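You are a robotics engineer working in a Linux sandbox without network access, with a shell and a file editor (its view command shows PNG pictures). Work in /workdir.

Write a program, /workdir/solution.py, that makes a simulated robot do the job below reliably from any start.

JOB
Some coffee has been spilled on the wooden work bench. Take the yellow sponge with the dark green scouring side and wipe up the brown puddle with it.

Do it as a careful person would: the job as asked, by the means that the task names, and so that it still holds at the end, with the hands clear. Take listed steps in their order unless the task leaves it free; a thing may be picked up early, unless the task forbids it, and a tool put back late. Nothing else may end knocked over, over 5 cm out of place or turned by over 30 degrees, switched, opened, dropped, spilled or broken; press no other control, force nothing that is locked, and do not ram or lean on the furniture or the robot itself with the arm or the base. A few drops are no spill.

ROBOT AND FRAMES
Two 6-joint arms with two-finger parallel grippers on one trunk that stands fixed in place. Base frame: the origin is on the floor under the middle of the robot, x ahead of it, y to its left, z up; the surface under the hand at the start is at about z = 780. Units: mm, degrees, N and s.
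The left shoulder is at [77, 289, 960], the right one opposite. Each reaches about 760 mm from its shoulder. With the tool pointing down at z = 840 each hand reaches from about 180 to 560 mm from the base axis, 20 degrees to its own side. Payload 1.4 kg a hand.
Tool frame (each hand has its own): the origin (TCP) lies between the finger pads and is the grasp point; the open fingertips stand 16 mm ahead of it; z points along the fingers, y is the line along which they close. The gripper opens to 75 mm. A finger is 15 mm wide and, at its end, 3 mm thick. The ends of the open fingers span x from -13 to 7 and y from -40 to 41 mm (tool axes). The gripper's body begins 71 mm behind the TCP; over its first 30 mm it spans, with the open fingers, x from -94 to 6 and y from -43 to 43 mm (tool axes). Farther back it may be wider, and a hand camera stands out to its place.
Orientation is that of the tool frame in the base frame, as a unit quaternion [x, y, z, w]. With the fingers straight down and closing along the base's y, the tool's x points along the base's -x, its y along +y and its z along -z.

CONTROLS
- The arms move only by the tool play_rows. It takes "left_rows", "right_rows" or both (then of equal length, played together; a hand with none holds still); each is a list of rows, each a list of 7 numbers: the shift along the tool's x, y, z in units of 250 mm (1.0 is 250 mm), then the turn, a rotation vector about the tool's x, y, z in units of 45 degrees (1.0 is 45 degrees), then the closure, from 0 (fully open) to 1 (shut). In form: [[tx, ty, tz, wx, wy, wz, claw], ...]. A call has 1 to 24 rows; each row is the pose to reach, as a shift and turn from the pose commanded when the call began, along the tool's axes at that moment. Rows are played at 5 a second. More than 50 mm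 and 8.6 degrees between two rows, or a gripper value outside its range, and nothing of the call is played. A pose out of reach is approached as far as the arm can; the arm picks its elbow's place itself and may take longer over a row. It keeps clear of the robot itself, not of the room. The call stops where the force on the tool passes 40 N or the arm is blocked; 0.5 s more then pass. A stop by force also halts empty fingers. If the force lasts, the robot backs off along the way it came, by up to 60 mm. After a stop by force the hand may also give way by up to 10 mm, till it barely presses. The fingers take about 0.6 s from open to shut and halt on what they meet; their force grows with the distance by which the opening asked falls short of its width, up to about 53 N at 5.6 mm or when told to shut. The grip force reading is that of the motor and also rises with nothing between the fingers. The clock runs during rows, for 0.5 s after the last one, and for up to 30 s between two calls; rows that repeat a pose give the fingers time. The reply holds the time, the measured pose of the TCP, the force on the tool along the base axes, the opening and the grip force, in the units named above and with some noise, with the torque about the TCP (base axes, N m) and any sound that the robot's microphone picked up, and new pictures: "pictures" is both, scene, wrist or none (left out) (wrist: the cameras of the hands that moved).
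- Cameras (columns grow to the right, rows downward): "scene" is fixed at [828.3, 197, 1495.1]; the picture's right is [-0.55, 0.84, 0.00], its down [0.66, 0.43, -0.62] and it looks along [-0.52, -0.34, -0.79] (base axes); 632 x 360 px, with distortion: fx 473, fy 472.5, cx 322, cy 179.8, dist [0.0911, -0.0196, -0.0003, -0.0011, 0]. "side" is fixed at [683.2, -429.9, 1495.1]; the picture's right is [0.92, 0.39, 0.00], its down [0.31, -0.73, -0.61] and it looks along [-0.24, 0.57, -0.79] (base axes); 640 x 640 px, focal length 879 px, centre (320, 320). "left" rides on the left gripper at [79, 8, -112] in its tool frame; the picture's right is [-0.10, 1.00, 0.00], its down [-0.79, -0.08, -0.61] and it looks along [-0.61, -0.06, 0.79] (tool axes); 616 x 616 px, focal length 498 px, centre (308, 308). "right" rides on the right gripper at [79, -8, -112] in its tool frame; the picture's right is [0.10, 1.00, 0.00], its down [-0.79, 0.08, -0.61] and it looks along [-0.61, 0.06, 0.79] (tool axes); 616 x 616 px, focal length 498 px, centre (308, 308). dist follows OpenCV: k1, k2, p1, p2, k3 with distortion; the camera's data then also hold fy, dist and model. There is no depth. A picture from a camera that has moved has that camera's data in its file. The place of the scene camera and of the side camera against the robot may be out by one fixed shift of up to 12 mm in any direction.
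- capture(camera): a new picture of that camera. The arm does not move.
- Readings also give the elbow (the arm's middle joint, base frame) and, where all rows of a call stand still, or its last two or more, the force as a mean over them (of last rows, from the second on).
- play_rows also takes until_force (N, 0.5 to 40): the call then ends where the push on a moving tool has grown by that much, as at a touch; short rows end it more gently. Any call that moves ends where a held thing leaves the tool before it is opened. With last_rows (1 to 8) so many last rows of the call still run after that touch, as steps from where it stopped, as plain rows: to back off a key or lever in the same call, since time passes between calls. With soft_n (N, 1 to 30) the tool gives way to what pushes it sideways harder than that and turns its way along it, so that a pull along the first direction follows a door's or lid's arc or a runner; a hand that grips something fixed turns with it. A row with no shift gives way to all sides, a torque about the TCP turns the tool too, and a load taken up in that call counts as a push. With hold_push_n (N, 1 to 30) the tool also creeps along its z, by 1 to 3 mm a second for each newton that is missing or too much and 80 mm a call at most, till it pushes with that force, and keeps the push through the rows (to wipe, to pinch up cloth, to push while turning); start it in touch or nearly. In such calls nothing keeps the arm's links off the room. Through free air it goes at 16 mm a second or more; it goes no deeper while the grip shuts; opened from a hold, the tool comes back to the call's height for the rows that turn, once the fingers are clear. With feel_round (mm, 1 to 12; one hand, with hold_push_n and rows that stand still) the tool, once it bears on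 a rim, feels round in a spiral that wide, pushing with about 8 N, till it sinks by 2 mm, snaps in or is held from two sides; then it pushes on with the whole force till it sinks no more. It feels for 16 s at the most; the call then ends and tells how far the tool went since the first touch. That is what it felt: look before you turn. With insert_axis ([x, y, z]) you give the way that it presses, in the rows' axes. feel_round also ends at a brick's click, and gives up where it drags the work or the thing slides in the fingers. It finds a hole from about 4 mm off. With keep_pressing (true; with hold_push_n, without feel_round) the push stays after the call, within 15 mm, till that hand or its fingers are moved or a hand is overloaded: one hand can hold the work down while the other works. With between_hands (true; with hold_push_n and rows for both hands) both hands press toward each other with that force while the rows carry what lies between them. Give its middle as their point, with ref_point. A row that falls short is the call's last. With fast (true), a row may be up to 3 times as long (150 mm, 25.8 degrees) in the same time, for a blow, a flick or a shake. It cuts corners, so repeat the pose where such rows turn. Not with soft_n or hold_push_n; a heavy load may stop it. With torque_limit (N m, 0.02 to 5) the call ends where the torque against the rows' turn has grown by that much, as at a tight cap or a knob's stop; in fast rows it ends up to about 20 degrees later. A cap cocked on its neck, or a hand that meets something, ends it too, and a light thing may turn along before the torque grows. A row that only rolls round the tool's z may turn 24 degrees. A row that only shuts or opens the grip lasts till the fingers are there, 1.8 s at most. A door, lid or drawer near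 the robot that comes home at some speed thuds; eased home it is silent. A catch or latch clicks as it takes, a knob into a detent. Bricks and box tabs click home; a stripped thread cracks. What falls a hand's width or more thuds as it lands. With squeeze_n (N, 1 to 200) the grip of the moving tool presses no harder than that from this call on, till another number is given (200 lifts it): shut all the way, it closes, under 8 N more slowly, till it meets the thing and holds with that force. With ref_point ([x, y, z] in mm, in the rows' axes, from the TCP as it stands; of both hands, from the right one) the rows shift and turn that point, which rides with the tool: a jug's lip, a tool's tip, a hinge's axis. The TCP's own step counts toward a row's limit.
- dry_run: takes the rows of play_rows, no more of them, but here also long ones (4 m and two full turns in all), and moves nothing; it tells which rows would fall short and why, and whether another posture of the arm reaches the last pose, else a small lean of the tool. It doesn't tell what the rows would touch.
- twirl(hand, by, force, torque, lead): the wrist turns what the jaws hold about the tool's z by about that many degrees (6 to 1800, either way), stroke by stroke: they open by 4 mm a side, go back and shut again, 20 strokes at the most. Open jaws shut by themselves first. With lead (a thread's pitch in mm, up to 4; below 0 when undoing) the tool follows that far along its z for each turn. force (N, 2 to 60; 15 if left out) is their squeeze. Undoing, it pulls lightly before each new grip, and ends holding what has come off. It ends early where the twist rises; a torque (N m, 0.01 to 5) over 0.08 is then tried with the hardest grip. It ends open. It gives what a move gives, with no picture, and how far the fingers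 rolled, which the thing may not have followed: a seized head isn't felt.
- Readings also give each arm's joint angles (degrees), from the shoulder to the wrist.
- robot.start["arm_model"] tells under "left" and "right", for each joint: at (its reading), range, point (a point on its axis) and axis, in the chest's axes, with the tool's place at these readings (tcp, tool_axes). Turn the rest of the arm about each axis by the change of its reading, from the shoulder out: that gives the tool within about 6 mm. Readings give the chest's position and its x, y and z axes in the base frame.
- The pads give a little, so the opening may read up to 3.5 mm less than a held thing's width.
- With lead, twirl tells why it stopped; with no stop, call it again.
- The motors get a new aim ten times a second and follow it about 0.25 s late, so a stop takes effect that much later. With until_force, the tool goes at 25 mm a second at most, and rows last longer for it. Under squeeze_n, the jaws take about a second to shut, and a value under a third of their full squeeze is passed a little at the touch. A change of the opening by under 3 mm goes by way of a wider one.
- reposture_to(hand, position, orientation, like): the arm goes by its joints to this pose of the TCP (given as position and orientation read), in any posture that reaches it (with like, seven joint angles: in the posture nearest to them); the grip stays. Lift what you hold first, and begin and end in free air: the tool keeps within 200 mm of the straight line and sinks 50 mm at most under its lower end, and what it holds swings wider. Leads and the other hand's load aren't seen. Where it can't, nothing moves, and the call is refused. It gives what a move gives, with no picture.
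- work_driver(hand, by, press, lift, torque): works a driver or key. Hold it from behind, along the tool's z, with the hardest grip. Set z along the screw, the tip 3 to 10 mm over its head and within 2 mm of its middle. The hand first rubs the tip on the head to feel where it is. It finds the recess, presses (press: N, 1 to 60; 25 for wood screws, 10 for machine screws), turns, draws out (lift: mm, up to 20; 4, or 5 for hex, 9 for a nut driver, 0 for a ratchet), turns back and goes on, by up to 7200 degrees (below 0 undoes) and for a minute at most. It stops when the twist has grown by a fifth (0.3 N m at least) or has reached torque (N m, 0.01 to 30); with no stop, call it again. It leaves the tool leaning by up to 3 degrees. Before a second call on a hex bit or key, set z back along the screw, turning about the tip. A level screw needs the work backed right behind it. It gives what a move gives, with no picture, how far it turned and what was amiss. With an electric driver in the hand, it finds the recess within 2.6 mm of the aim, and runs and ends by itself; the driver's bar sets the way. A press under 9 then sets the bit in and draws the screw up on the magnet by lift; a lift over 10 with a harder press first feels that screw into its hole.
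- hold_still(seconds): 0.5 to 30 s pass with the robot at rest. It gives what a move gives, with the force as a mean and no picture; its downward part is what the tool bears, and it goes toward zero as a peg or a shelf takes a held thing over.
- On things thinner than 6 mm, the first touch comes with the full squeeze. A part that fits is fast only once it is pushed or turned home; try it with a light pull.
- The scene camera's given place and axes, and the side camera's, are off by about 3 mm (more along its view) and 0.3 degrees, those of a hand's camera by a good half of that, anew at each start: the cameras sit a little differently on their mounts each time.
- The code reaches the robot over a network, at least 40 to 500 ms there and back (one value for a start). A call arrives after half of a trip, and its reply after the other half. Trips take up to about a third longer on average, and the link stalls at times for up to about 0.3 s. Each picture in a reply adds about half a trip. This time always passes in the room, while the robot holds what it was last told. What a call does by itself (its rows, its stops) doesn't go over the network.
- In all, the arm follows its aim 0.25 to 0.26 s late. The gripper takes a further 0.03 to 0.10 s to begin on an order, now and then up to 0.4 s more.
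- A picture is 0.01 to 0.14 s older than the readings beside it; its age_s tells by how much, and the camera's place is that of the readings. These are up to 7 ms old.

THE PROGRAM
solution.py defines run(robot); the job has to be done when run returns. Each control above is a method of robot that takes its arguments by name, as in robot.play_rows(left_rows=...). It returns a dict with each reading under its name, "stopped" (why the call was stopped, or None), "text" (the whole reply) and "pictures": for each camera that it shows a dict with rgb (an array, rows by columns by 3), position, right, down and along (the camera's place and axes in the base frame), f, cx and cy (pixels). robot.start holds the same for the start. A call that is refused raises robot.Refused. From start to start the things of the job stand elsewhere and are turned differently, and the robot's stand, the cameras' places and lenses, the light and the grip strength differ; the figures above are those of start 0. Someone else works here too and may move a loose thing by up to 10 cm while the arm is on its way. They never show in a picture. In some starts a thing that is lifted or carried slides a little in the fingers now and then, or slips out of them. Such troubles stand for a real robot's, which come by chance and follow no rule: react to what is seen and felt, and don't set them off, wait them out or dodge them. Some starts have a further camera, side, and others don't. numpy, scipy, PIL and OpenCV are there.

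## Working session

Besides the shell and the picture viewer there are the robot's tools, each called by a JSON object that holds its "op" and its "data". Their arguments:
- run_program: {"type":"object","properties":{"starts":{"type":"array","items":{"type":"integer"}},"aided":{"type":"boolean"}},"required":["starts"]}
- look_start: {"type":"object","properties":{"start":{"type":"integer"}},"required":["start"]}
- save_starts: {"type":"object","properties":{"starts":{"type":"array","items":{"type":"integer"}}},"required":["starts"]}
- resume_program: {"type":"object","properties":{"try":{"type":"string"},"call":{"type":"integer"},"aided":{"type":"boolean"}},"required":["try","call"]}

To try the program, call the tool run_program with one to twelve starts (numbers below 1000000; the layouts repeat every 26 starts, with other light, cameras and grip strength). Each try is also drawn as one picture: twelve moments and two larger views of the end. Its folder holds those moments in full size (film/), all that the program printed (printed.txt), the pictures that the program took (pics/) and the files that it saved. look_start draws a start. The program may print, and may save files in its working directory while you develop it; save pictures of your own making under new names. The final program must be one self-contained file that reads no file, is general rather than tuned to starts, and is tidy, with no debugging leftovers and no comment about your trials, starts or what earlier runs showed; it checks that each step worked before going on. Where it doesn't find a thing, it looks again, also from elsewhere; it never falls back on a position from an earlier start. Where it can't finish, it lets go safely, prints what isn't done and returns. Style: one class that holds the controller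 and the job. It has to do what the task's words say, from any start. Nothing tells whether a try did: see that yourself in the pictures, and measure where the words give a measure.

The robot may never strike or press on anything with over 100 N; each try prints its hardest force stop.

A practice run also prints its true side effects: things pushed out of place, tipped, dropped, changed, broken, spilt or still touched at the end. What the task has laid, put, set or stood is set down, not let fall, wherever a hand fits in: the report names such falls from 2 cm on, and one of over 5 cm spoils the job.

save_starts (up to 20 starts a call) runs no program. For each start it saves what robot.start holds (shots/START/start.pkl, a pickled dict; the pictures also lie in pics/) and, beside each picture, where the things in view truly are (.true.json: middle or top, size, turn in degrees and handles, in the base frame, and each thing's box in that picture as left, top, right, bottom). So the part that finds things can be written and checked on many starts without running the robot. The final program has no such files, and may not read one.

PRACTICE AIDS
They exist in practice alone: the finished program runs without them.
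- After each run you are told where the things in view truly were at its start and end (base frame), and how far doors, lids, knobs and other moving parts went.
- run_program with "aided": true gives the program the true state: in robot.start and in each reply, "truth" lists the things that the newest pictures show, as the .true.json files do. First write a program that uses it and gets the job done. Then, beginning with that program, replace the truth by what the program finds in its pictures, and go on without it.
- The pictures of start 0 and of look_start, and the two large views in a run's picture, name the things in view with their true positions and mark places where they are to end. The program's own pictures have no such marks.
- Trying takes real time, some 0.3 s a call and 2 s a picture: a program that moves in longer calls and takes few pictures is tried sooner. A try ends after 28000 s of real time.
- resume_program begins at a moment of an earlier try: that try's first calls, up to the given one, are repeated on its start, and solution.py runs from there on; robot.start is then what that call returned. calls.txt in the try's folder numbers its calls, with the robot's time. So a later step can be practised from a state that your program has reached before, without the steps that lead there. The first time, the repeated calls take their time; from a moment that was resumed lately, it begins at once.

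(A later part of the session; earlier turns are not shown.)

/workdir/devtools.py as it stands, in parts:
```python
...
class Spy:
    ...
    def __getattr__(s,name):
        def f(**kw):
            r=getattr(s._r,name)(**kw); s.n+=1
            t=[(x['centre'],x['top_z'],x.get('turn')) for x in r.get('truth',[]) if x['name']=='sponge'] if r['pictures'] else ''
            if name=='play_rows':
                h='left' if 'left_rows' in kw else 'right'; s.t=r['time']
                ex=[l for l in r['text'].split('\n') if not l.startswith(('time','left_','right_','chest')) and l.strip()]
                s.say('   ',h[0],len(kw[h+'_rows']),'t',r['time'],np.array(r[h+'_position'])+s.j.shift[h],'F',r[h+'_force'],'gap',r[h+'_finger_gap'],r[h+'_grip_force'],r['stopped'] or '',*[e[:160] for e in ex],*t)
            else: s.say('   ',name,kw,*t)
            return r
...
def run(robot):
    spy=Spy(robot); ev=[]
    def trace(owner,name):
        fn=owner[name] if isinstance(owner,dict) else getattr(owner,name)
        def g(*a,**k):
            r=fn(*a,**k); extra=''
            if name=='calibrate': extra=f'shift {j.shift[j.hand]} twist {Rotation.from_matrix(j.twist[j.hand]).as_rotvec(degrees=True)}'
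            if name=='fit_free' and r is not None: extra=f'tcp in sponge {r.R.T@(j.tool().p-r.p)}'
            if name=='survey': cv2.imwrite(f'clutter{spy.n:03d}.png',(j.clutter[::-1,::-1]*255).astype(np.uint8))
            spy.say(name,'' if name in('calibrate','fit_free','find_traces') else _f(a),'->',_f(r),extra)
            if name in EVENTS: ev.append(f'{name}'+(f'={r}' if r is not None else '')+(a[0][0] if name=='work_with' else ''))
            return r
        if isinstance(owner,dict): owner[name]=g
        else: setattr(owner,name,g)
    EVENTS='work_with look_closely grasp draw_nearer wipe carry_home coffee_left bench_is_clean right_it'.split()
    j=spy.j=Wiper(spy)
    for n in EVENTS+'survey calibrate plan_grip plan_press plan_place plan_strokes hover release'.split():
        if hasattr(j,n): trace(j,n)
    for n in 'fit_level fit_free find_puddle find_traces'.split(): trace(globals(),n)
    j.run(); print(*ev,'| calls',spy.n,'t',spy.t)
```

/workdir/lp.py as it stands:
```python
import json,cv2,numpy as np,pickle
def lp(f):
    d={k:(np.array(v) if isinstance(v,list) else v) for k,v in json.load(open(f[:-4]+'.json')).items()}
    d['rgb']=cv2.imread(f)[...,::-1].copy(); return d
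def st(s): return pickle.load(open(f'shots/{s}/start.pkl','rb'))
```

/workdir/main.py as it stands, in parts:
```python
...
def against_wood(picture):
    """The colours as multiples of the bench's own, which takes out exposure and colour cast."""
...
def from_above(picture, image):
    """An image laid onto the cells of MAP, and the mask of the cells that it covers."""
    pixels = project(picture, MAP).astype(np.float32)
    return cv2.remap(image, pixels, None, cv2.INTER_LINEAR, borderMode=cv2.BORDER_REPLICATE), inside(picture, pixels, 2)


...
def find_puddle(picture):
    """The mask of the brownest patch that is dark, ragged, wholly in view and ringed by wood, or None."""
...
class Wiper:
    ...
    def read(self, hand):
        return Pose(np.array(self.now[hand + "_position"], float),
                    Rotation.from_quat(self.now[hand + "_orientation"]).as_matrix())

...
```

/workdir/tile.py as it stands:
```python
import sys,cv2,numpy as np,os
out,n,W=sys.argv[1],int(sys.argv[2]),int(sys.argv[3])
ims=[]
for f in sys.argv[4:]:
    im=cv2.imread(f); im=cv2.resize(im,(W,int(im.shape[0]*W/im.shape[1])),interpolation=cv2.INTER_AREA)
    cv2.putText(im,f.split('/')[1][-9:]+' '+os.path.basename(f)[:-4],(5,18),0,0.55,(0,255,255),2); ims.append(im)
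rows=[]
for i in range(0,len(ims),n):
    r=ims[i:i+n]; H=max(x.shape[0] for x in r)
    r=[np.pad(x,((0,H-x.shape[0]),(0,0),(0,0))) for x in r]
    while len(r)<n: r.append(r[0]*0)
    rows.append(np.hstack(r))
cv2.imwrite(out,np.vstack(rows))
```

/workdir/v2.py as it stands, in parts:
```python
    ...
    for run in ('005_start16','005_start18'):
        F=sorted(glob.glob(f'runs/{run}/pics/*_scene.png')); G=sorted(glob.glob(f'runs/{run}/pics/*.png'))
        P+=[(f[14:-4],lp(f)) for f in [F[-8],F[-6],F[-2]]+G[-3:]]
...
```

View /workdir/runs/008_start19/film.png

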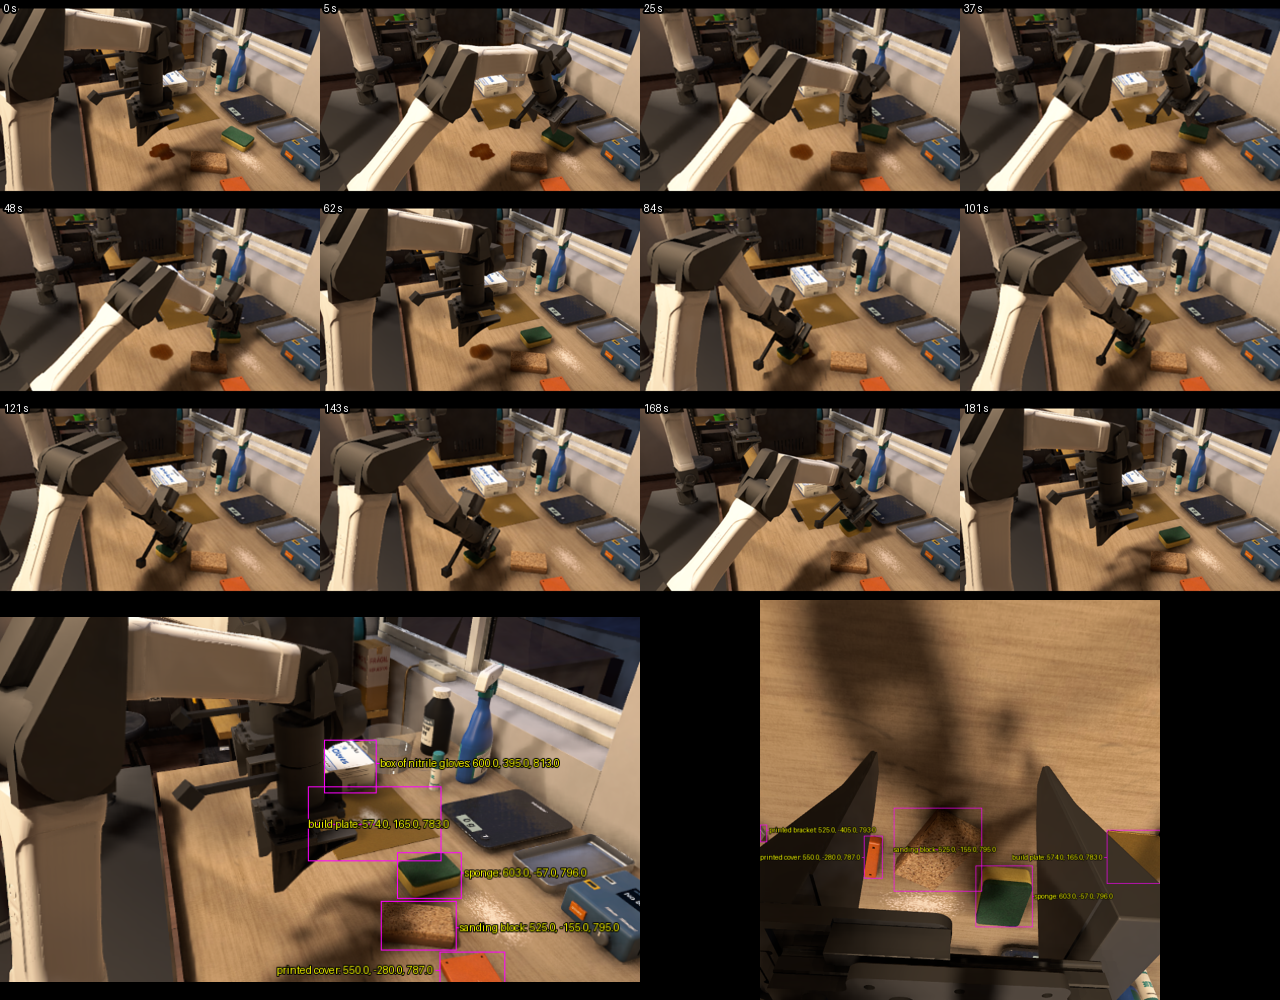

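```bash
cd /workdir; cut -c1-190 runs/008_start19/dbg.txt | grep -v "capture {'camera': 'right'" | head -150
```

```text
[1]     capture {'camera': 'scene'} ([675.0, -92.0, 796.0], 812.0, None)
[1] find_puddle (pic) -> mask(4704 at [415.2 -47.3]) 
[1] fit_level (pic, 0.5) -> Place([686.9 -92.1] -66.5) 
[1] survey () -> Place([686.9 -92.1] -66.5) 
[1] plan_grip (left, Place([686.9 -92.1] -66.5)) -> ((0, 42, 16), -103.2) 
[1] plan_press (left, Place([686.9 -92.1] -66.5), Place([686.9 -92.1] -66.5)) -> ((34.5, 45, 22), -55.0) 
[1] plan_grip (right, Place([686.9 -92.1] -66.5)) -> ((0, 30, 2), -143.9) 
[1] plan_press (right, Place([686.9 -92.1] -66.5), Place([686.9 -92.1] -66.5)) -> ((77.4, 45, 22), 21.4) 
[2]     l 8 t 2.5 [278.7 399.7 999.8] F [-4.0, -1.6, -2.3] gap 75.0 0.0  left joints allow a turn about the tool's z of: [100.0, -150.0]
[2] work_with (right) -> None 
[3]     r 10 t 5.1 [ 581.2 -126.8  914.3] F [4.8, 1.8, 1.9] gap 75.3 0.1  right joints allow a turn about the tool's z of: [120.0, -120.0]
[4] fit_free  -> Pose([681.4 -87.1 818.2] yaw -66.2 tilt 2.0) tcp in sponge [  -4.6 -104.3   99.7]
[5]     capture {'camera': 'scene'} ([675.0, -92.0, 796.0], 812.0, None)
[5] fit_level (pic, 0.8) -> None 
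[5] calibrate  -> None shift [ 8.2 -2.7 -2.6] twist [-0.5  1.9 -0.3]
[5] look_closely (Place([686.9 -92.1] -66.5)) -> True 
[5] plan_grip (right, Place([686.9 -92.1] -66.5)) -> ((0, 30, 2), -130.1) 
[5] plan_place (Place([686.9 -92.1] -66.5), (0, 36, 2), 30) -> Place([596.9 -62.1] -6.5) 
[5] plan_press (right, Place([686.9 -92.1] -66.5), Place([596.9 -62.1] -6.5)) -> ((69.9, 42, 14), 11.9) 
[6]     r 3 t 6.7 [651.7 -94.9 865.5] F [-12.5, -5.7, -1.4] gap 75.3 0.0  right joints allow a turn about the tool's z of: [100.0, -130.0]
[7] fit_free  -> Pose([683.7 -91.2 815.3] yaw -65.7 tilt 0.7) tcp in sponge [-10.3 -30.3  50.5]
[7] calibrate  -> None shift [ 8.4 -2.1 -5.6] twist [-1.   2.4 -0.3]
[8]     r 4 t 8.3 [671.6 -89.1 847.8] F [-10.4, -4.6, -0.3] gap 75.3 0.0  right joints allow a turn about the tool's z of: [100.0, -130.0]
[9] fit_free  -> Pose([684.4 -94.3 812.5] yaw -66.1 tilt 0.3) tcp in sponge [-9.9 -9.8 35.2]
[9] calibrate  -> None shift [ 8.3 -2.2 -6.2] twist [-0.9  2.2 -0.3]
[10]     r 1 t 9.3 [670.8 -95.2 840.3] F [2.0, 1.2, 0.6] gap 75.3 0.1  right joints allow a turn about the tool's z of: [100.0, -130.0]
[11] fit_free  -> Pose([684.5 -94.3 812.3] yaw -66.2 tilt 0.2) tcp in sponge [ -4.6 -12.9  28.1]
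[11] calibrate  -> None shift [ 8.3 -2.3 -6.4] twist [-0.8  2.2 -0.3]
[11] hover (Place([686.9 -92.1] -66.5), (69.9, 42, 14), 4) -> Place([684.5 -94.3] -66.2) 
[12]     r 5 t 11.3 [671.  -95.8 840.2] F [-0.6, 0.2, -0.4] gap 48.9 0.0  right joints allow a turn about the tool's z of: [100.0, -130.0]
[13]     r 6 t 13.1 [676.5 -93.7 822.5] F [0.2, 0.9, 5.0] gap 48.9 0.1  right joints allow a turn about the tool's z of: [100.0, -130.0]
[14]     r 5 t 14.7 [667.4 -87.6 822.8] F [5.6, 1.3, 2.0] gap 48.9 0.2  right joints allow a turn about the tool's z of: [120.0, -110.0]
[15]     r 3 t 15.9 [647.3 -89.2 824.6] F [8.0, 0.9, 2.9] gap 48.9 0.1  right joints allow a turn about the tool's z of: [120.0, -120.0]
[16]     r 6 t 17.7 [638.5 -80.7 826.8] F [-6.5, -3.0, 3.2] gap 48.9 0.0  right joints allow a turn about the tool's z of: [140.0, -100.0]
[17]     r 3 t 18.9 [604.  -86.6 797.9] F [6.3, 1.4, -1.7] gap 48.9 0.1  right joints allow a turn about the tool's z of: [140.0, -100.0]
[18]     r 2 t 19.9 [610.4 -81.8 801.5] F [-6.4, -1.7, 0.8] gap 48.9 0.0  right joints allow a turn about the tool's z of: [140.0, -100.0]
[19]     r 6 t 21.7 [591.3 -72.8 800.5] F [-9.6, -2.0, 1.0] gap 48.9 0.1  right joints allow a turn about the tool's z of: [160.0, -80.0]
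[20]     r 1 t 22.5 [592.3 -71.9 801. ] F [0.0, -0.1, 1.3] gap 48.9 0.0  right joints allow a turn about the tool's z of: [160.0, -80.0]
[21]     r 8 t 24.7 [589.7 -72.2 869.4] F [-1.1, -0.7, -2.8] gap 48.9 0.0  right joints allow a turn about the tool's z of: [160.0, -80.0]
[22]     r 5 t 26.5 [589.7 -72.  871.4] F [-1.1, 0.0, -3.3] gap 74.9 0.1  right joints allow a turn about the tool's z of: [160.0, -80.0]
[22] draw_nearer (Place([686.9 -92.1] -66.5)) -> None 
[23]     r 11 t 29.4 [ 311.4 -141.9  961.8] F [-2.2, -1.9, -1.2] gap 74.9 0.0  right joints allow a turn about the tool's z of: [90.0, -150.0]
[24]     l 8 t 31.6 [319.7  95.8 969.3] F [-4.7, 4.4, -2.5] gap 75.0 0.0  left joints allow a turn about the tool's z of: [160.0, -80.0]
[25]     capture {'camera': 'scene'} ([683.0, -59.0, 796.0], 812.0, None)
[25] fit_level (pic, 0.5) -> Place([695.3 -58.8] -44.8) 
[25] survey () -> Place([695.3 -58.8] -44.8) 
[25] plan_grip (left, Place([695.3 -58.8] -44.8)) -> ((0, 42, 16), -72.5) 
[25] plan_press (left, Place([695.3 -58.8] -44.8), Place([695.3 -58.8] -44.8)) -> ((15.4, 45, 22), -45.4) 
[25] plan_grip (right, Place([695.3 -58.8] -44.8)) -> ((0, 42, 2), -101.0) 
[25] plan_press (right, Place([695.3 -58.8] -44.8), Place([695.3 -58.8] -44.8)) -> ((65.6, 45, 22), 18.4) 
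[26]     l 8 t 34.0 [279.7 402.  999.6] F [-2.2, -2.3, -3.0] gap 75.0 0.0  left joints allow a turn about the tool's z of: [100.0, -150.0]
[26] work_with (right) -> None 
[27]     r 10 t 36.6 [589.4 -98.7 911.9] F [-1.2, -0.7, 0.4] gap 74.9 0.1  right joints allow a turn about the tool's z of: [120.0, -120.0]
[28] fit_free  -> Pose([695.6 -58.8 807.9] yaw -44.4 tilt 0.2) tcp in sponge [ -48.  -102.4  104.2]
[29]     capture {'camera': 'scene'} ([683.0, -59.0, 796.0], 812.0, None)
[29] fit_level (pic, 0.8) -> Place([695. -59.] -44.4) 
[29] calibrate  -> None shift [ 8.  -1.2 -2.1] twist [-0.8  2.4 -0.7]
[29] look_closely (Place([695.3 -58.8] -44.8)) -> True 
[29] plan_grip (right, Place([695.3 -58.8] -44.8)) -> ((0, 42, 2), -98.2) 
[29] plan_place (Place([695.3 -58.8] -44.8), (0, 36, 2), 30) -> Place([605.3 -58.8] 0.2) 
[29] plan_press (right, Place([695.3 -58.8] -44.8), Place([605.3 -58.8] 0.2)) -> ((58.1, 45, 14), 10.5) 
[30]     r 4 t 38.4 [659.3 -69.  866.2] F [-14.0, -5.8, -0.2] gap 74.9 0.1  right joints allow a turn about the tool's z of: [110.0, -120.0]
[31] fit_free  -> Pose([692.1 -57.3 816.1] yaw -44.4 tilt 0.3) tcp in sponge [-15.2 -31.1  50.3]
[31] calibrate  -> None shift [ 8.2 -1.  -6. ] twist [-1.   2.7 -0.7]
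[32]     r 4 t 40.0 [683.1 -59.3 847.8] F [-14.4, -5.3, -0.5] gap 74.9 0.0  right joints allow a turn about the tool's z of: [110.0, -120.0]
[33] fit_free  -> Pose([692.  -57.1 812.5] yaw -44.5 tilt 0.2) tcp in sponge [-4.9 -8.  35.3]
[33] calibrate  -> None shift [ 8.1 -1.1 -6.5] twist [-0.9  2.5 -0.7]
[33] hover (Place([695.3 -58.8] -44.8), (58.1, 45, 14), 4) -> Place([692.  -57.1] -44.5) 
[34]     r 5 t 42.0 [683.  -59.  847.6] F [-3.4, -1.7, 0.9] gap 48.7 0.1  right joints allow a turn about the tool's z of: [110.0, -120.0]
[35]     r 6 t 43.8 [688.8 -57.1 825.3] F [-7.3, -3.0, 4.9] gap 48.7 0.2  right joints allow a turn about the tool's z of: [110.0, -120.0]
[36]     r 4 t 45.2 [673.8 -60.9 824.8] F [0.4, 0.6, 1.9] gap 48.7 0.1  right joints allow a turn about the tool's z of: [120.0, -110.0]
[37]     r 3 t 46.4 [654.1 -65.3 825.3] F [8.0, 2.5, 0.7] gap 48.7 0.6  right joints allow a turn about the tool's z of: [120.0, -110.0]
[38]     r 4 t 47.8 [646.5 -62.8 824.6] F [-0.9, 0.0, 2.1] gap 48.7 0.1  right joints allow a turn about the tool's z of: [140.0, -100.0]
[39]     r 3 t 49.0 [627.2 -69.  825. ] F [10.1, 3.6, 1.3] gap 48.7 0.1  right joints allow a turn about the tool's z of: [140.0, -100.0]
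[40]     r 4 t 50.4 [614.9 -65.4 824.7] F [-5.4, -0.4, 2.9] gap 48.7 0.0  right joints allow a turn about the tool's z of: [150.0, -80.0]
[41]     r 3 t 51.6 [605.3 -68.2 824.1] F [6.2, 1.9, 1.1] gap 48.7 0.1  right joints allow a turn about the tool's z of: [150.0, -80.0]
[42]     r 3 t 52.8 [612.8 -64.  822.3] F [-5.0, -2.4, 4.5] gap 48.7 0.0  right joints allow a turn about the tool's z of: [150.0, -80.0]
[43]     r 7 t 54.8 [611.5 -65.6 869.9] F [1.4, -0.8, -3.0] gap 48.7 0.0  right joints allow a turn about the tool's z of: [150.0, -80.0]
[44]     r 5 t 56.6 [612.4 -65.4 871.3] F [2.5, 0.8, -1.0] gap 75.2 0.1  right joints allow a turn about the tool's z of: [150.0, -80.0]
[44] draw_nearer (Place([695.3 -58.8] -44.8)) -> None 
[45]     r 12 t 59.6 [ 314.4 -141.   959.6] F [-0.8, -0.4, -0.3] gap 75.2 0.0  right joints allow a turn about the tool's z of: [90.0, -150.0]
[46]     l 8 t 61.8 [319.5  94.9 970.2] F [-5.6, 3.5, -2.3] gap 75.0 0.0  left joints allow a turn about the tool's z of: [160.0, -80.0]
[47]     capture {'camera': 'scene'} ([608.0, -59.0, 796.0], 812.0, None)
[47] fit_level (pic, 0.5) -> Place([618.9 -58.4] -0.5) 
[47] survey () -> Place([618.9 -58.4] -0.5) 
[47] plan_grip (left, Place([618.9 -58.4] -0.5)) -> ((0, 42, 16), -26.5) 
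[47] plan_press (left, Place([618.9 -58.4] -0.5), Place([618.9 -58.4] -0.5)) -> ((-32.2, 45, 22), 19.4) 
[47] plan_grip (right, Place([618.9 -58.4] -0.5)) -> ((0, 39, 2), 29.4) 
[47] plan_press (right, Place([618.9 -58.4] -0.5), Place([618.9 -58.4] -0.5)) -> ((-13.6, 39, 14), 27.8) 
[48]     l 8 t 64.2 [279.5 399.6 999. ] F [-5.7, -2.5, -3.8] gap 75.0 0.0  left joints allow a turn about the tool's z of: [100.0, -150.0]
[48] work_with (right) -> None 
[49]     r 8 t 66.4 [532.6 -95.  930.8] F [-10.1, -4.6, -3.3] gap 75.2 0.0  right joints allow a turn about the tool's z of: [120.0, -120.0]
[50] fit_free  -> Pose([618.  -58.2 806.3] yaw -0.8 tilt 1.1) tcp in sponge [-87.4 -38.3 122.7]
[51]     capture {'camera': 'scene'} ([608.0, -59.0, 796.0], 812.0, None)
[51] fit_level (pic, 0.8) -> Place([618.5 -58.5] -0.6) 
[51] calibrate  -> None shift [ 6.7 -2.1 -2.6] twist [-1.3  1.4 -0.4]
[51] look_closely (Place([618.9 -58.4] -0.5)) -> True 
[51] plan_grip (right, Place([618.9 -58.4] -0.5)) -> ((0, 39, 2), 24.0) 
[52]     r 5 t 68.4 [596.5 -59.2 869.7] F [-7.5, -4.3, -0.3] gap 75.2 0.0  right joints allow a turn about the tool's z of: [90.0, -140.0]
[53] fit_free  -> Pose([614.7 -56.8 815.3] yaw -0.3 tilt 0.4) tcp in sponge [-17.8  -2.7  54.5]
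[53] calibrate  -> None shift [ 7.  -2.3 -5.8] twist [-0.9  1.6 -0.4]
[54]     r 4 t 70.0 [610.9 -55.1 843.2] F [-1.2, 0.1, 1.3] gap 75.2 0.1  right joints allow a turn about the tool's z of: [90.0, -140.0]
[55] fit_free  -> Pose([615.3 -59.  812.3] yaw -0.5 tilt 0.1) tcp in sponge [-4.3  3.8 30.9]
[55] calibrate  -> None shift [ 7.1 -2.3 -6.1] twist [-0.9  1.7 -0.4]
[56]     r 1 t 70.9 [612.3 -58.7 841.9] F [-6.9, -2.4, 0.5] gap 75.2 0.1  right joints allow a turn about the tool's z of: [90.0, -140.0]
[57] fit_free  -> Pose([615.7 -59.6 811.9] yaw -0.6 tilt 0.0) tcp in sponge [-3.4  0.8 30.1]
[57] calibrate  -> None shift [ 7.1 -2.3 -5.9] twist [-0.9  1.6 -0.4]
[57] hover (Place([618.9 -58.4] -0.5), (0, 39, 2), 1.5) -> Place([615.7 -59.6] -0.6) 
[58]     r 5 t 72.7 [615.6 -57.3 811.4] F [3.2, 2.3, 1.6] gap 75.2 0.1  right joints allow a turn about the tool's z of: [90.0, -140.0]
[59]     r 1 t 73.5 [616.  -56.8 805.1] F [1.6, 1.1, 2.2] gap 75.2 0.1  right joints allow a turn about the tool's z of: [90.0, -140.0]
[60] fit_free  -> Pose([615.  -58.9 811.7] yaw -0.5 tilt 0.4) tcp in sponge [ 1.   2.1 -6.7]
[61]     r 5 t 75.8 [618.6 -56.6 804.8] F [8.4, 5.5, 0.3] gap 52.6 3.5 stopped in row 5 (right hand): the held thing left the tool; the commanded pose is now the measured one right joints al
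[61] grasp (Place([618.9 -58.4] -0.5), (0, 39, 2)) -> True 
[61] plan_strokes () -> (Place([382.7 -42.6] 25.4), Place([432.4 -19. ] 25.4), Place([450.3 -56.8] 25.4), Place([400.7 -80.4] 25.4)) 
[62]     r 5 t 77.4 [614.8 -57.3 837.5] F [-0.4, 0.4, -3.3] gap 49.3 5.2  right joints allow a turn about the tool's z of: [90.0, -140.0]
[63]     r 2 t 78.4 [615.7 -56.6 852.8] F [-1.9, -1.5, -2.1] gap 49.3 4.7  right joints allow a turn about the tool's z of: [90.0, -140.0]
[64]     r 12 t 81.4 [381.3 -44.4 848.7] F [4.9, 3.6, -0.9] gap 49.3 4.9  right joints allow a turn about the tool's z of: [100.0, -130.0]
[65]     r 8 t 83.6 [383.8 -40.8 801.1] F [-1.5, -1.1, 5.9] gap 49.5 5.5  right joints allow a turn about the tool's z of: [100.0, -130.0]
[66]     r 7 t 85.7 [430.1 -15.8 799.7] F [-6.8, -5.9, 5.4] gap 49.5 5.3  right joints allow a turn about the tool's z of: [110.0, -130.0]
[67]     r 7 t 87.7 [395.4 -32.4 803. ] F [4.7, 2.5, 0.5] gap 49.5 5.4  right joints allow a turn about the tool's z of: [100.0, -130.0]
[68]     r 3 t 88.9 [379.5 -43.5 803. ] F [5.3, 3.6, -0.2] gap 49.5 5.7  right joints allow a turn about the tool's z of: [100.0, -130.0]
[69]     r 6 t 90.7 [401.5 -68.  801.5] F [-5.4, -0.6, 3.3] gap 49.5 5.1  right joints allow a turn about the tool's z of: [110.0, -130.0]
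[70]     r 2 t 91.7 [403.7 -76.5 801.7] F [4.2, 6.6, -0.9] gap 49.5 4.9  right joints allow a turn about the tool's z of: [110.0, -130.0]
[71]     r 1 t 92.5 [401.4 -82.9 801.9] F [3.4, 5.0, -0.5] gap 49.5 5.2  right joints allow a turn about the tool's z of: [110.0, -130.0]
[72]     r 9 t 94.9 [447.5 -55.8 799.4] F [-6.0, -4.0, 4.9] gap 49.5 5.7  right joints allow a turn about the tool's z of: [110.0, -130.0]
[73]     r 6 t 96.7 [441.5 -23.3 802. ] F [-1.6, -5.8, 3.0] gap 49.5 5.5  right joints allow a turn about the tool's z of: [110.0, -130.0]
[74]     r 2 t 97.7 [436.6 -17.2 802. ] F [5.4, 1.0, 2.1] gap 49.5 5.5  right joints allow a turn about the tool's z of: [100.0, -130.0]
[75]     r 1 t 98.5 [430.9 -15.6 802.1] F [4.2, 2.2, 2.0] gap 49.5 5.7  right joints allow a turn about the tool's z of: [100.0, -130.0]
[76]     r 7 t 100.5 [450.  -40.9 801.4] F [-4.3, -0.6, 2.9] gap 49.5 5.7  right joints allow a turn about the tool's z of: [110.0, -130.0]
[77]     r 3 t 101.7 [455.3 -57.  801.7] F [2.2, 3.9, 1.5] gap 49.5 4.9  right joints allow a turn about the tool's z of: [110.0, -120.0]
[78]     r 1 t 102.5 [451.5 -60.8 802.3] F [3.1, 3.1, 0.1] gap 49.5 5.7  right joints allow a turn about the tool's z of: [110.0, -120.0]
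[79]     r 6 t 104.3 [414.9 -73.4 802.3] F [5.3, 2.6, 0.1] gap 49.5 5.6  right joints allow a turn about the tool's z of: [110.0, -130.0]
[80]     r 3 t 105.5 [398.4 -80.7 802.3] F [3.9, 2.4, 0.6] gap 49.5 5.8  right joints allow a turn about the tool's z of: [110.0, -130.0]
[81]     r 6 t 107.3 [391.8 -48.8 799.9] F [-1.9, -5.0, 5.2] gap 49.5 5.2  right joints allow a turn about the tool's z of: [100.0, -130.0]
[82]     r 2 t 108.3 [385.  -39.7 800.9] F [2.9, -0.3, 3.9] gap 49.5 5.4  right joints allow a turn about the tool's z of: [100.0, -140.0]
[83]     r 1 t 109.2 [383.1 -39.7 801.7] F [5.1, -0.1, -1.7] gap 49.5 5.5  right joints allow a turn about the tool's z of: [100.0, -140.0]
[84]     r 9 t 111.6 [428.9 -16.5 799.6] F [-6.4, -3.6, 5.2] gap 49.5 6.4  right joints allow a turn about the tool's z of: [110.0, -130.0]
[85]     r 7 t 113.6 [396.6 -32.4 802.8] F [4.9, 1.3, 1.1] gap 49.5 5.0  right joints allow a turn about the tool's z of: [100.0, -130.0]
[86]     r 3 t 114.8 [380.7 -42.4 802.6] F [4.3, 2.3, 1.1] gap 49.5 5.3  right joints allow a turn about the tool's z of: [100.0, -130.0]
[87]     r 6 t 116.6 [401.7 -69.2 801.7] F [-4.2, -1.3, 2.9] gap 49.5 5.7  right joints allow a turn about the tool's z of: [110.0, -130.0]
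[88]     r 2 t 117.6 [403.6 -76.4 801.6] F [1.1, 4.2, -0.3] gap 49.5 5.2  right joints allow a turn about the tool's z of: [110.0, -130.0]
[89]     r 1 t 118.4 [400.9 -82.1 801.7] F [1.8, 3.7, 0.5] gap 49.5 5.8  right joints allow a turn about the tool's z of: [110.0, -130.0]
[90]     r 9 t 120.8 [447.3 -55.5 798.6] F [-5.4, -3.1, 5.3] gap 49.5 6.1  right joints allow a turn about the tool's z of: [110.0, -130.0]
[91]     r 6 t 122.6 [440.4 -24.3 801.4] F [-2.3, -4.5, 3.7] gap 49.5 5.3  right joints allow a turn about the tool's z of: [110.0, -130.0]
[92]     r 2 t 123.6 [435.7 -17.7 802. ] F [3.6, -0.5, 2.6] gap 49.5 5.2  right joints allow a turn about the tool's z of: [100.0, -130.0]
[93]     r 1 t 124.4 [434.1 -17.6 802. ] F [4.2, 0.7, 1.0] gap 49.5 5.3  right joints allow a turn about the tool's z of: [100.0, -130.0]
[94]     r 7 t 126.4 [449.8 -39.8 800.8] F [-0.5, 2.1, 2.3] gap 49.5 6.0  right joints allow a turn about the tool's z of: [110.0, -130.0]
[95]     r 3 t 127.6 [455.6 -59.2 802. ] F [2.9, 3.4, 1.1] gap 49.5 5.8  right joints allow a turn about the tool's z of: [110.0, -120.0]
[96]     r 1 t 128.4 [452.6 -61.2 802.2] F [4.7, 1.8, 1.7] gap 49.5 5.7  right joints allow a turn about the tool's z of: [110.0, -120.0]
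[97]     r 1 t 129.2 [450.5 -59.7 802.3] F [4.8, 1.8, 0.6] gap 49.5 5.7  right joints allow a turn about the tool's z of: [110.0, -130.0]
```

```bash
cd /workdir && cat > zone.py <<'E'
# zone.py OUT run... : puddle zone through time (scene), and last close-up
from main import *
from lp import *
import glob,sys
rows=[]
for run in sys.argv[2:]:
    F=sorted(glob.glob(f'{run}/pics/*_scene.png')); pud=find_puddle(lp(F[0])); i,j=np.argwhere(pud).mean(0).astype(int); ims=[]
    for f in F[1:]:
        p=lp(f); m=find_puddle(p); im=from_above(p,p['rgb'])[0][max(i-50,0):i+50,j-50:j+50,::-1][::-1,::-1]; im=cv2.resize(im,(220,220),interpolation=cv2.INTER_CUBIC)
        cv2.putText(im,f[-13:-10]+' '+str(0 if m is None else m.sum()*4),(5,18),0,0.55,(0,255,255),1); ims.append(im)
    ims=(ims+[ims[0]*0]*9)[:9]; rows.append(np.hstack(ims))
cv2.imwrite(sys.argv[1],np.vstack(rows))
E
python zone.py pics/z1.png runs/008_*; cat > last.py <<'E'
# last.py OUT ncols run... : first scene zone, last scene zone (contrast stretched), last hand close-up
from main import *
from lp import *
import glob,sys
ims=[]; n=int(sys.argv[2]); S=2000//n//3
for run in sys.argv[3:]:
    F=sorted(glob.glob(f'{run}/pics/*_scene.png')); pud=find_puddle(lp(F[0])); i,j=np.argwhere(pud).mean(0).astype(int); t=[]
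    for f in (F[0],F[-1]):
        p=lp(f); i0=max(i-50,0); im=from_above(p,against_wood(p))[0][i0:i0+200,j-100:j+100,::-1][::-1,::-1]*[95,135,180]
        t.append(cv2.resize(np.clip(im,0,255).astype(np.uint8),(S,S),interpolation=cv2.INTER_CUBIC))
    H=sorted(glob.glob(f'{run}/pics/*_left.png')+glob.glob(f'{run}/pics/*_right.png'))
    im=cv2.imread(H[-1])[40:400,128:488]; t.append(cv2.resize((255*(im/255.)**0.7).astype(np.uint8),(S,S),interpolation=cv2.INTER_AREA))
    im=np.hstack(t); cv2.putText(im,run.split('/')[1],(5,18),0,0.6,(0,255,255),2); im[:,-3:]=0; ims.append(im)
while len(ims)%n: ims.append(ims[0]*0)
cv2.imwrite(sys.argv[1],np.vstack([np.hstack(ims[i:i+n]) for i in range(0,len(ims),n)]))
E
python last.py pics/l1.png 2 runs/008_*
```

```text
(no output)
```

View /workdir/pics/z1.png

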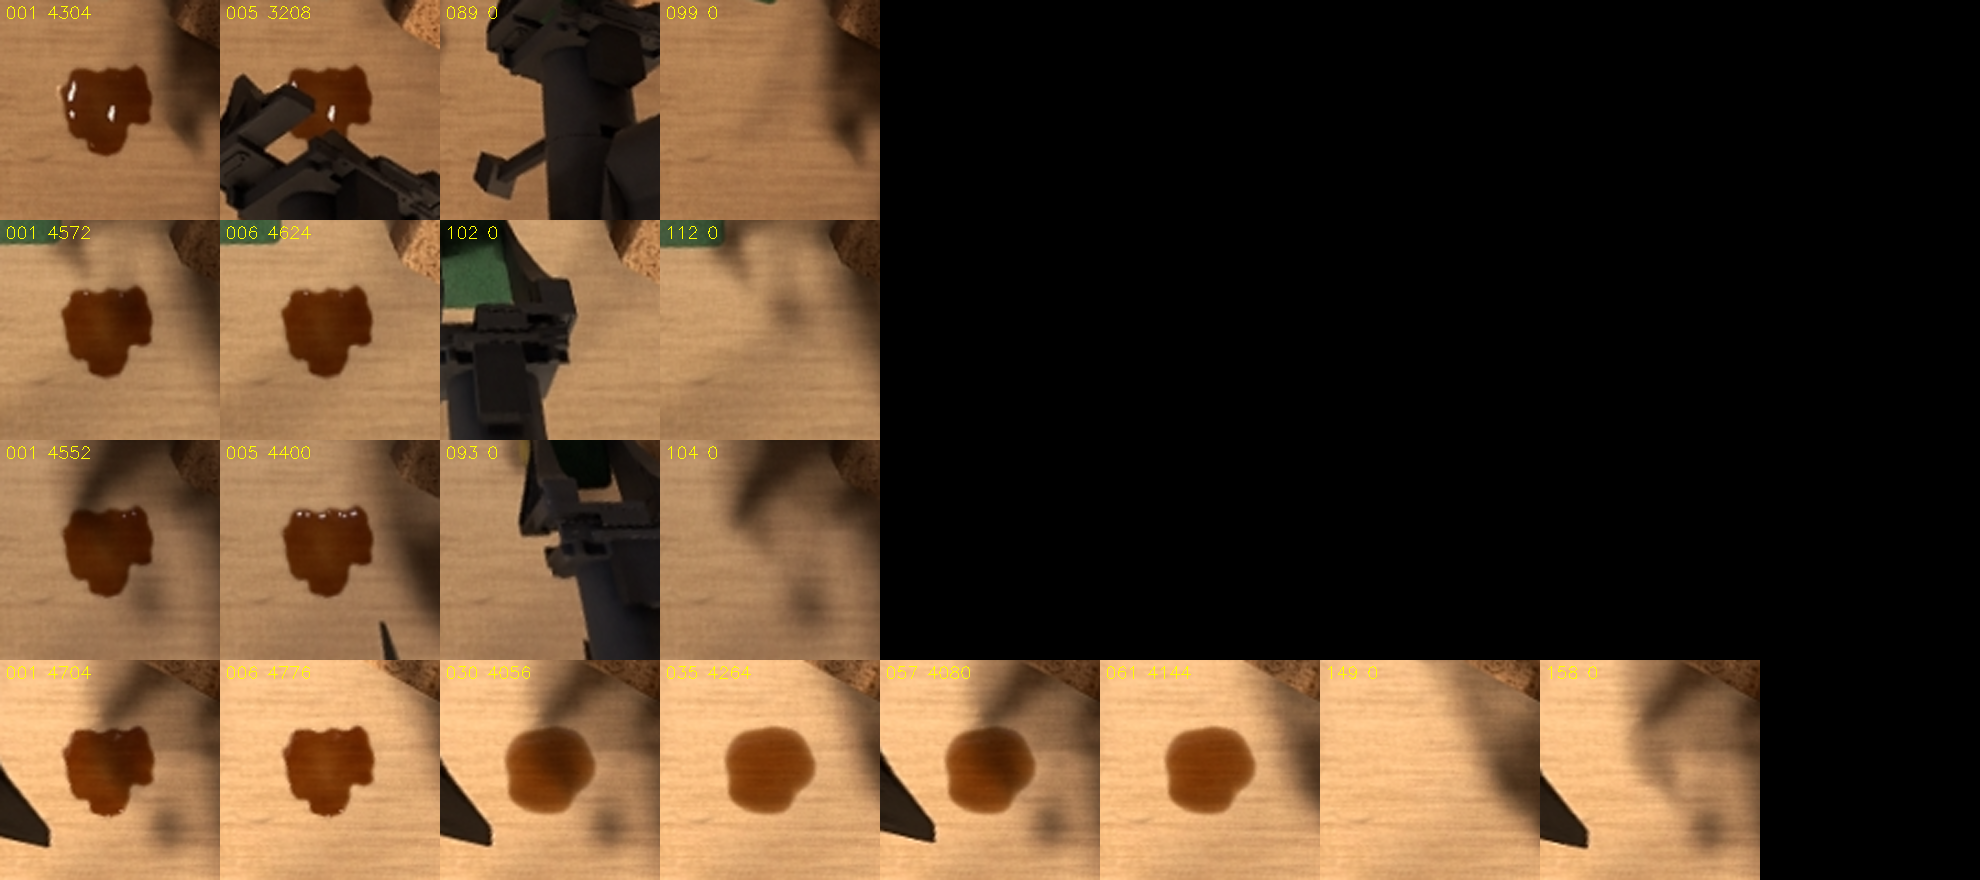

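View /workdir/pics/l1.png

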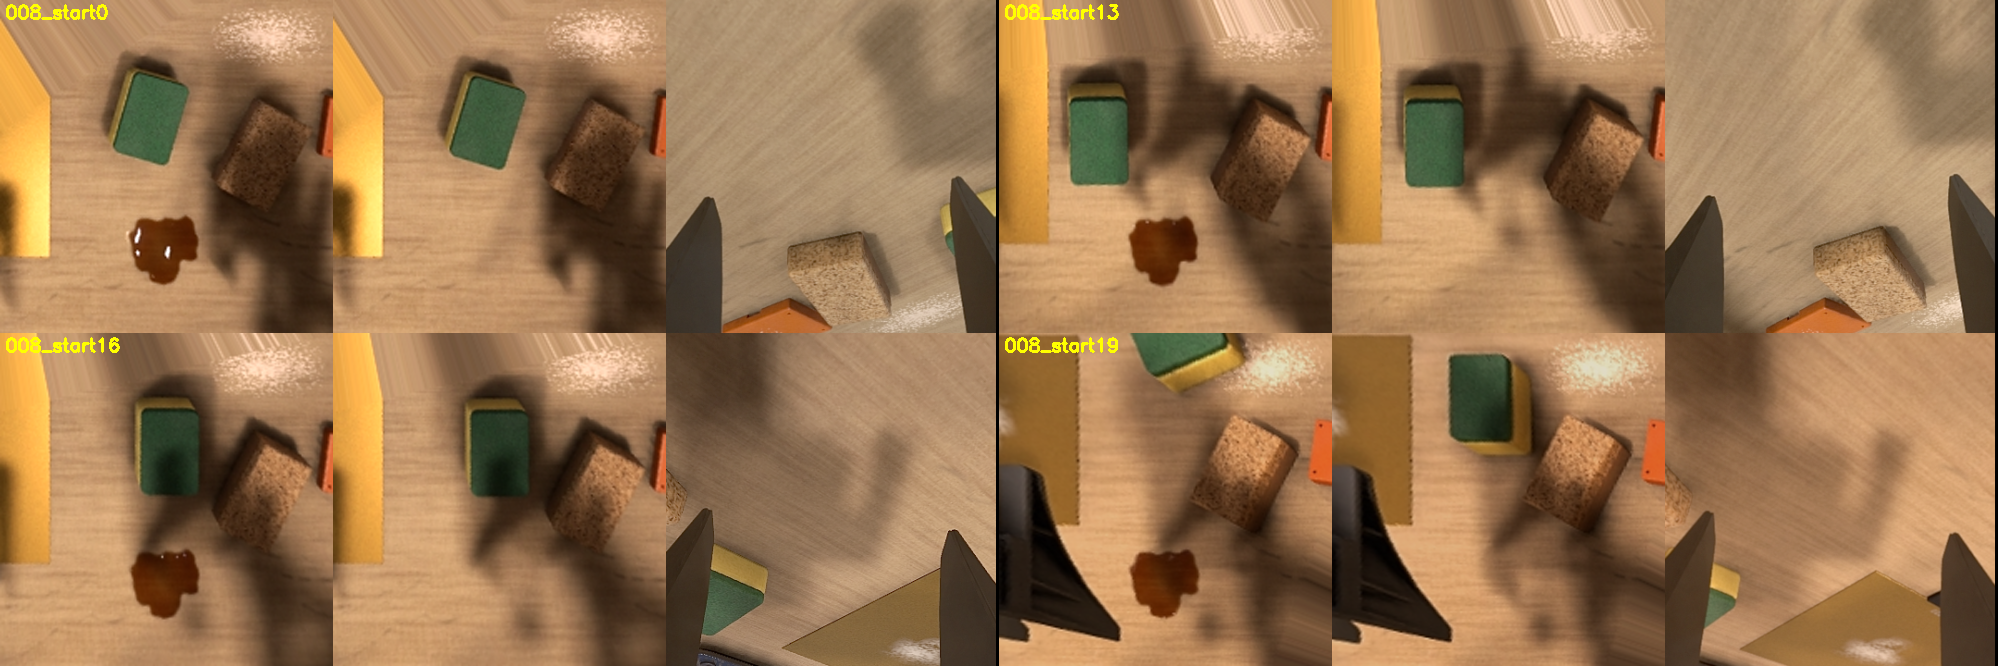

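```bash
cd /workdir && python - <<'E'
s=open('devtools.py').read()
s=s.replace("""            r=getattr(s._r,name)(**kw); s.n+=1
""","""            if PICS and name=='play_rows': kw['pictures']=PICS
            if s.n>=STOP: raise SystemError('stop')
            r=getattr(s._r,name)(**kw); s.n+=1
""").replace("('time','left_','right_','chest')","('time','left_','right_','chest','left joints','right joints')")
s=s.replace("    j.run(); print(","    try: j.run()\n    except SystemError: pass\n    print(")
open('devtools.py','w').write(s)
E
cat > build.sh <<'E'
#!/bin/bash
# usage: build.sh ['NOSIDE=True;PICS="both";STOP=20']
(cat main.py; echo; echo "NOSIDE=False;PICS=None;STOP=1e9"; echo "$1"; cat devtools.py) > solution.py
E
./build.sh 'NOSIDE=True;PICS="both";STOP=21'
```

```text
(no output)
```

{"op": "run_program", "data": {"starts": [19], "aided": true}}

```text
start 19: the program ran to its end; ended at 25 s after 21 calls; force stops 0; side effects: sponge is still touched; sponge was laid on the spill, not wiped over it; picture: runs/009_start19/film.png
truly, at the start (base frame, mm): sponge middle [675.0, -92.0, 796.0]; sanding block middle [525.0, -155.0, 795.0], turned -28.0 degrees; build plate middle [574.0, 165.0, 783.0], turned -90.0 degrees; printed cover middle [550.0, -280.0, 787.0], turned -98.0 degrees; printed bracket middle [525.0, -405.0, 793.0], turned -75.0 degrees; box of nitrile gloves middle [600.0, 395.0, 813.0], turned -90.0 degrees
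truly, at the end (base frame, mm): sponge middle [596.0, -63.0, 797.0]; sanding block middle [525.0, -155.0, 795.0], turned -28.0 degrees; bench scale tare button middle [764.0, 0.0, 799.0], slid to -0.0 (shut 0.0, open 2.0); printed cover middle [550.0, -280.0, 787.0], turned -98.0 degrees; charger start button middle [769.0, -224.0, 808.0], slid to -0.0 (shut 0.0, open 2.0); build plate middle [574.0, 165.0, 783.0], turned -90.0 degrees; charger mode dial middle [760.0, -276.0, 808.0], turned to 0.0 degrees (shut 0.0, open 180.0); steel charging tray middle [870.0, -110.0, 791.0], turned -90.0 degrees; resin gimbal plate middle [470.0, 385.0, 790.0], turned -70.0 degrees; bench scale middle [850.0, 55.0, 789.0], turned -90.0 degrees; battery charger middle [830.0, -250.0, 807.0], turned -90.0 degrees; printed bracket middle [525.0, -405.0, 793.0], turned -75.0 degrees; glue stick middle [790.0, 230.0, 828.0], turned -90.0 degrees; box of nitrile gloves middle [600.0, 395.0, 813.0], turned -90.0 degrees
truly, parts that move: charger start button slides from 0 (shut) to 2 (open) mm: -0 at the start, -0 to -0 on the way, -0 at the end; bench scale tare button slides from 0 (shut) to 2 (open) mm: -0 at the start, -0 to -0 on the way, -0 at the end; charger mode dial turns from 0 (shut) to 180 (open) degrees: 0 at the start, 0 to 0 on the way, 0 at the end
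work_withr look_closely=True | calls 21 t 24.5
```

```bash
cd /workdir && tail -12 runs/009_start19/dbg.txt | cut -c1-200; python tile.py pics/t4.png 5 380 $(ls runs/009_start19/pics/*_right.png | tail -10)
```

```text
[13]     capture {'camera': 'right'} ([675.0, -92.0, 796.0], 812.0, None)
[13] fit_free  -> Pose([684.5 -93.5 812.1] yaw -66.2 tilt 0.2) tcp in sponge [ -4.6 -12.4  35.4]
[13] calibrate  -> None shift [ 8.4 -1.6 -6.9] twist [-0.8  2.3 -0.4]
[13] hover (Place([686.9 -92.1] -66.5), (69.9, 42, 14), 4) -> Place([684.5 -93.5] -66.2) 
[14]     r 5 t 13.4 [672.  -94.9 848.3] F [4.2, 1.9, -0.3] gap 48.9 0.1  ([675.0, -92.0, 796.0], 812.0, None)
[15]     r 6 t 15.3 [676.7 -92.6 826.5] F [3.1, 0.7, 3.2] gap 48.9 0.1  ([676.0, -92.0, 796.0], 812.0, None)
[16]     r 6 t 17.2 [659.9 -87.1 826.2] F [6.8, 2.2, 2.4] gap 48.9 0.2  ([663.0, -84.0, 797.0], 815.0, None)
[17]     r 2 t 18.3 [646.6 -87.8 826.9] F [7.4, 2.5, 2.1] gap 48.9 0.1  ([652.0, -86.0, 797.0], 817.0, None)
[18]     r 6 t 20.2 [633.  -80.4 825.8] F [-1.2, 0.4, -0.8] gap 48.9 0.0  ([635.0, -74.0, 796.0], 814.0, None)
[19]     r 3 t 21.5 [618.2 -82.3 826.3] F [7.0, 2.1, 0.9] gap 48.9 0.0  ([622.0, -77.0, 797.0], 817.0, None)
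[20]     r 6 t 23.4 [600.7 -71.  826.3] F [-6.0, -1.6, 0.9] gap 48.9 0.1  ([599.0, -62.0, 797.0], 814.0, None)
[21]     r 2 t 24.5 [597.3 -72.9 825.4] F [6.7, 3.1, 1.4] gap 48.9 0.1  ([596.0, -63.0, 797.0], 815.0, None)
```

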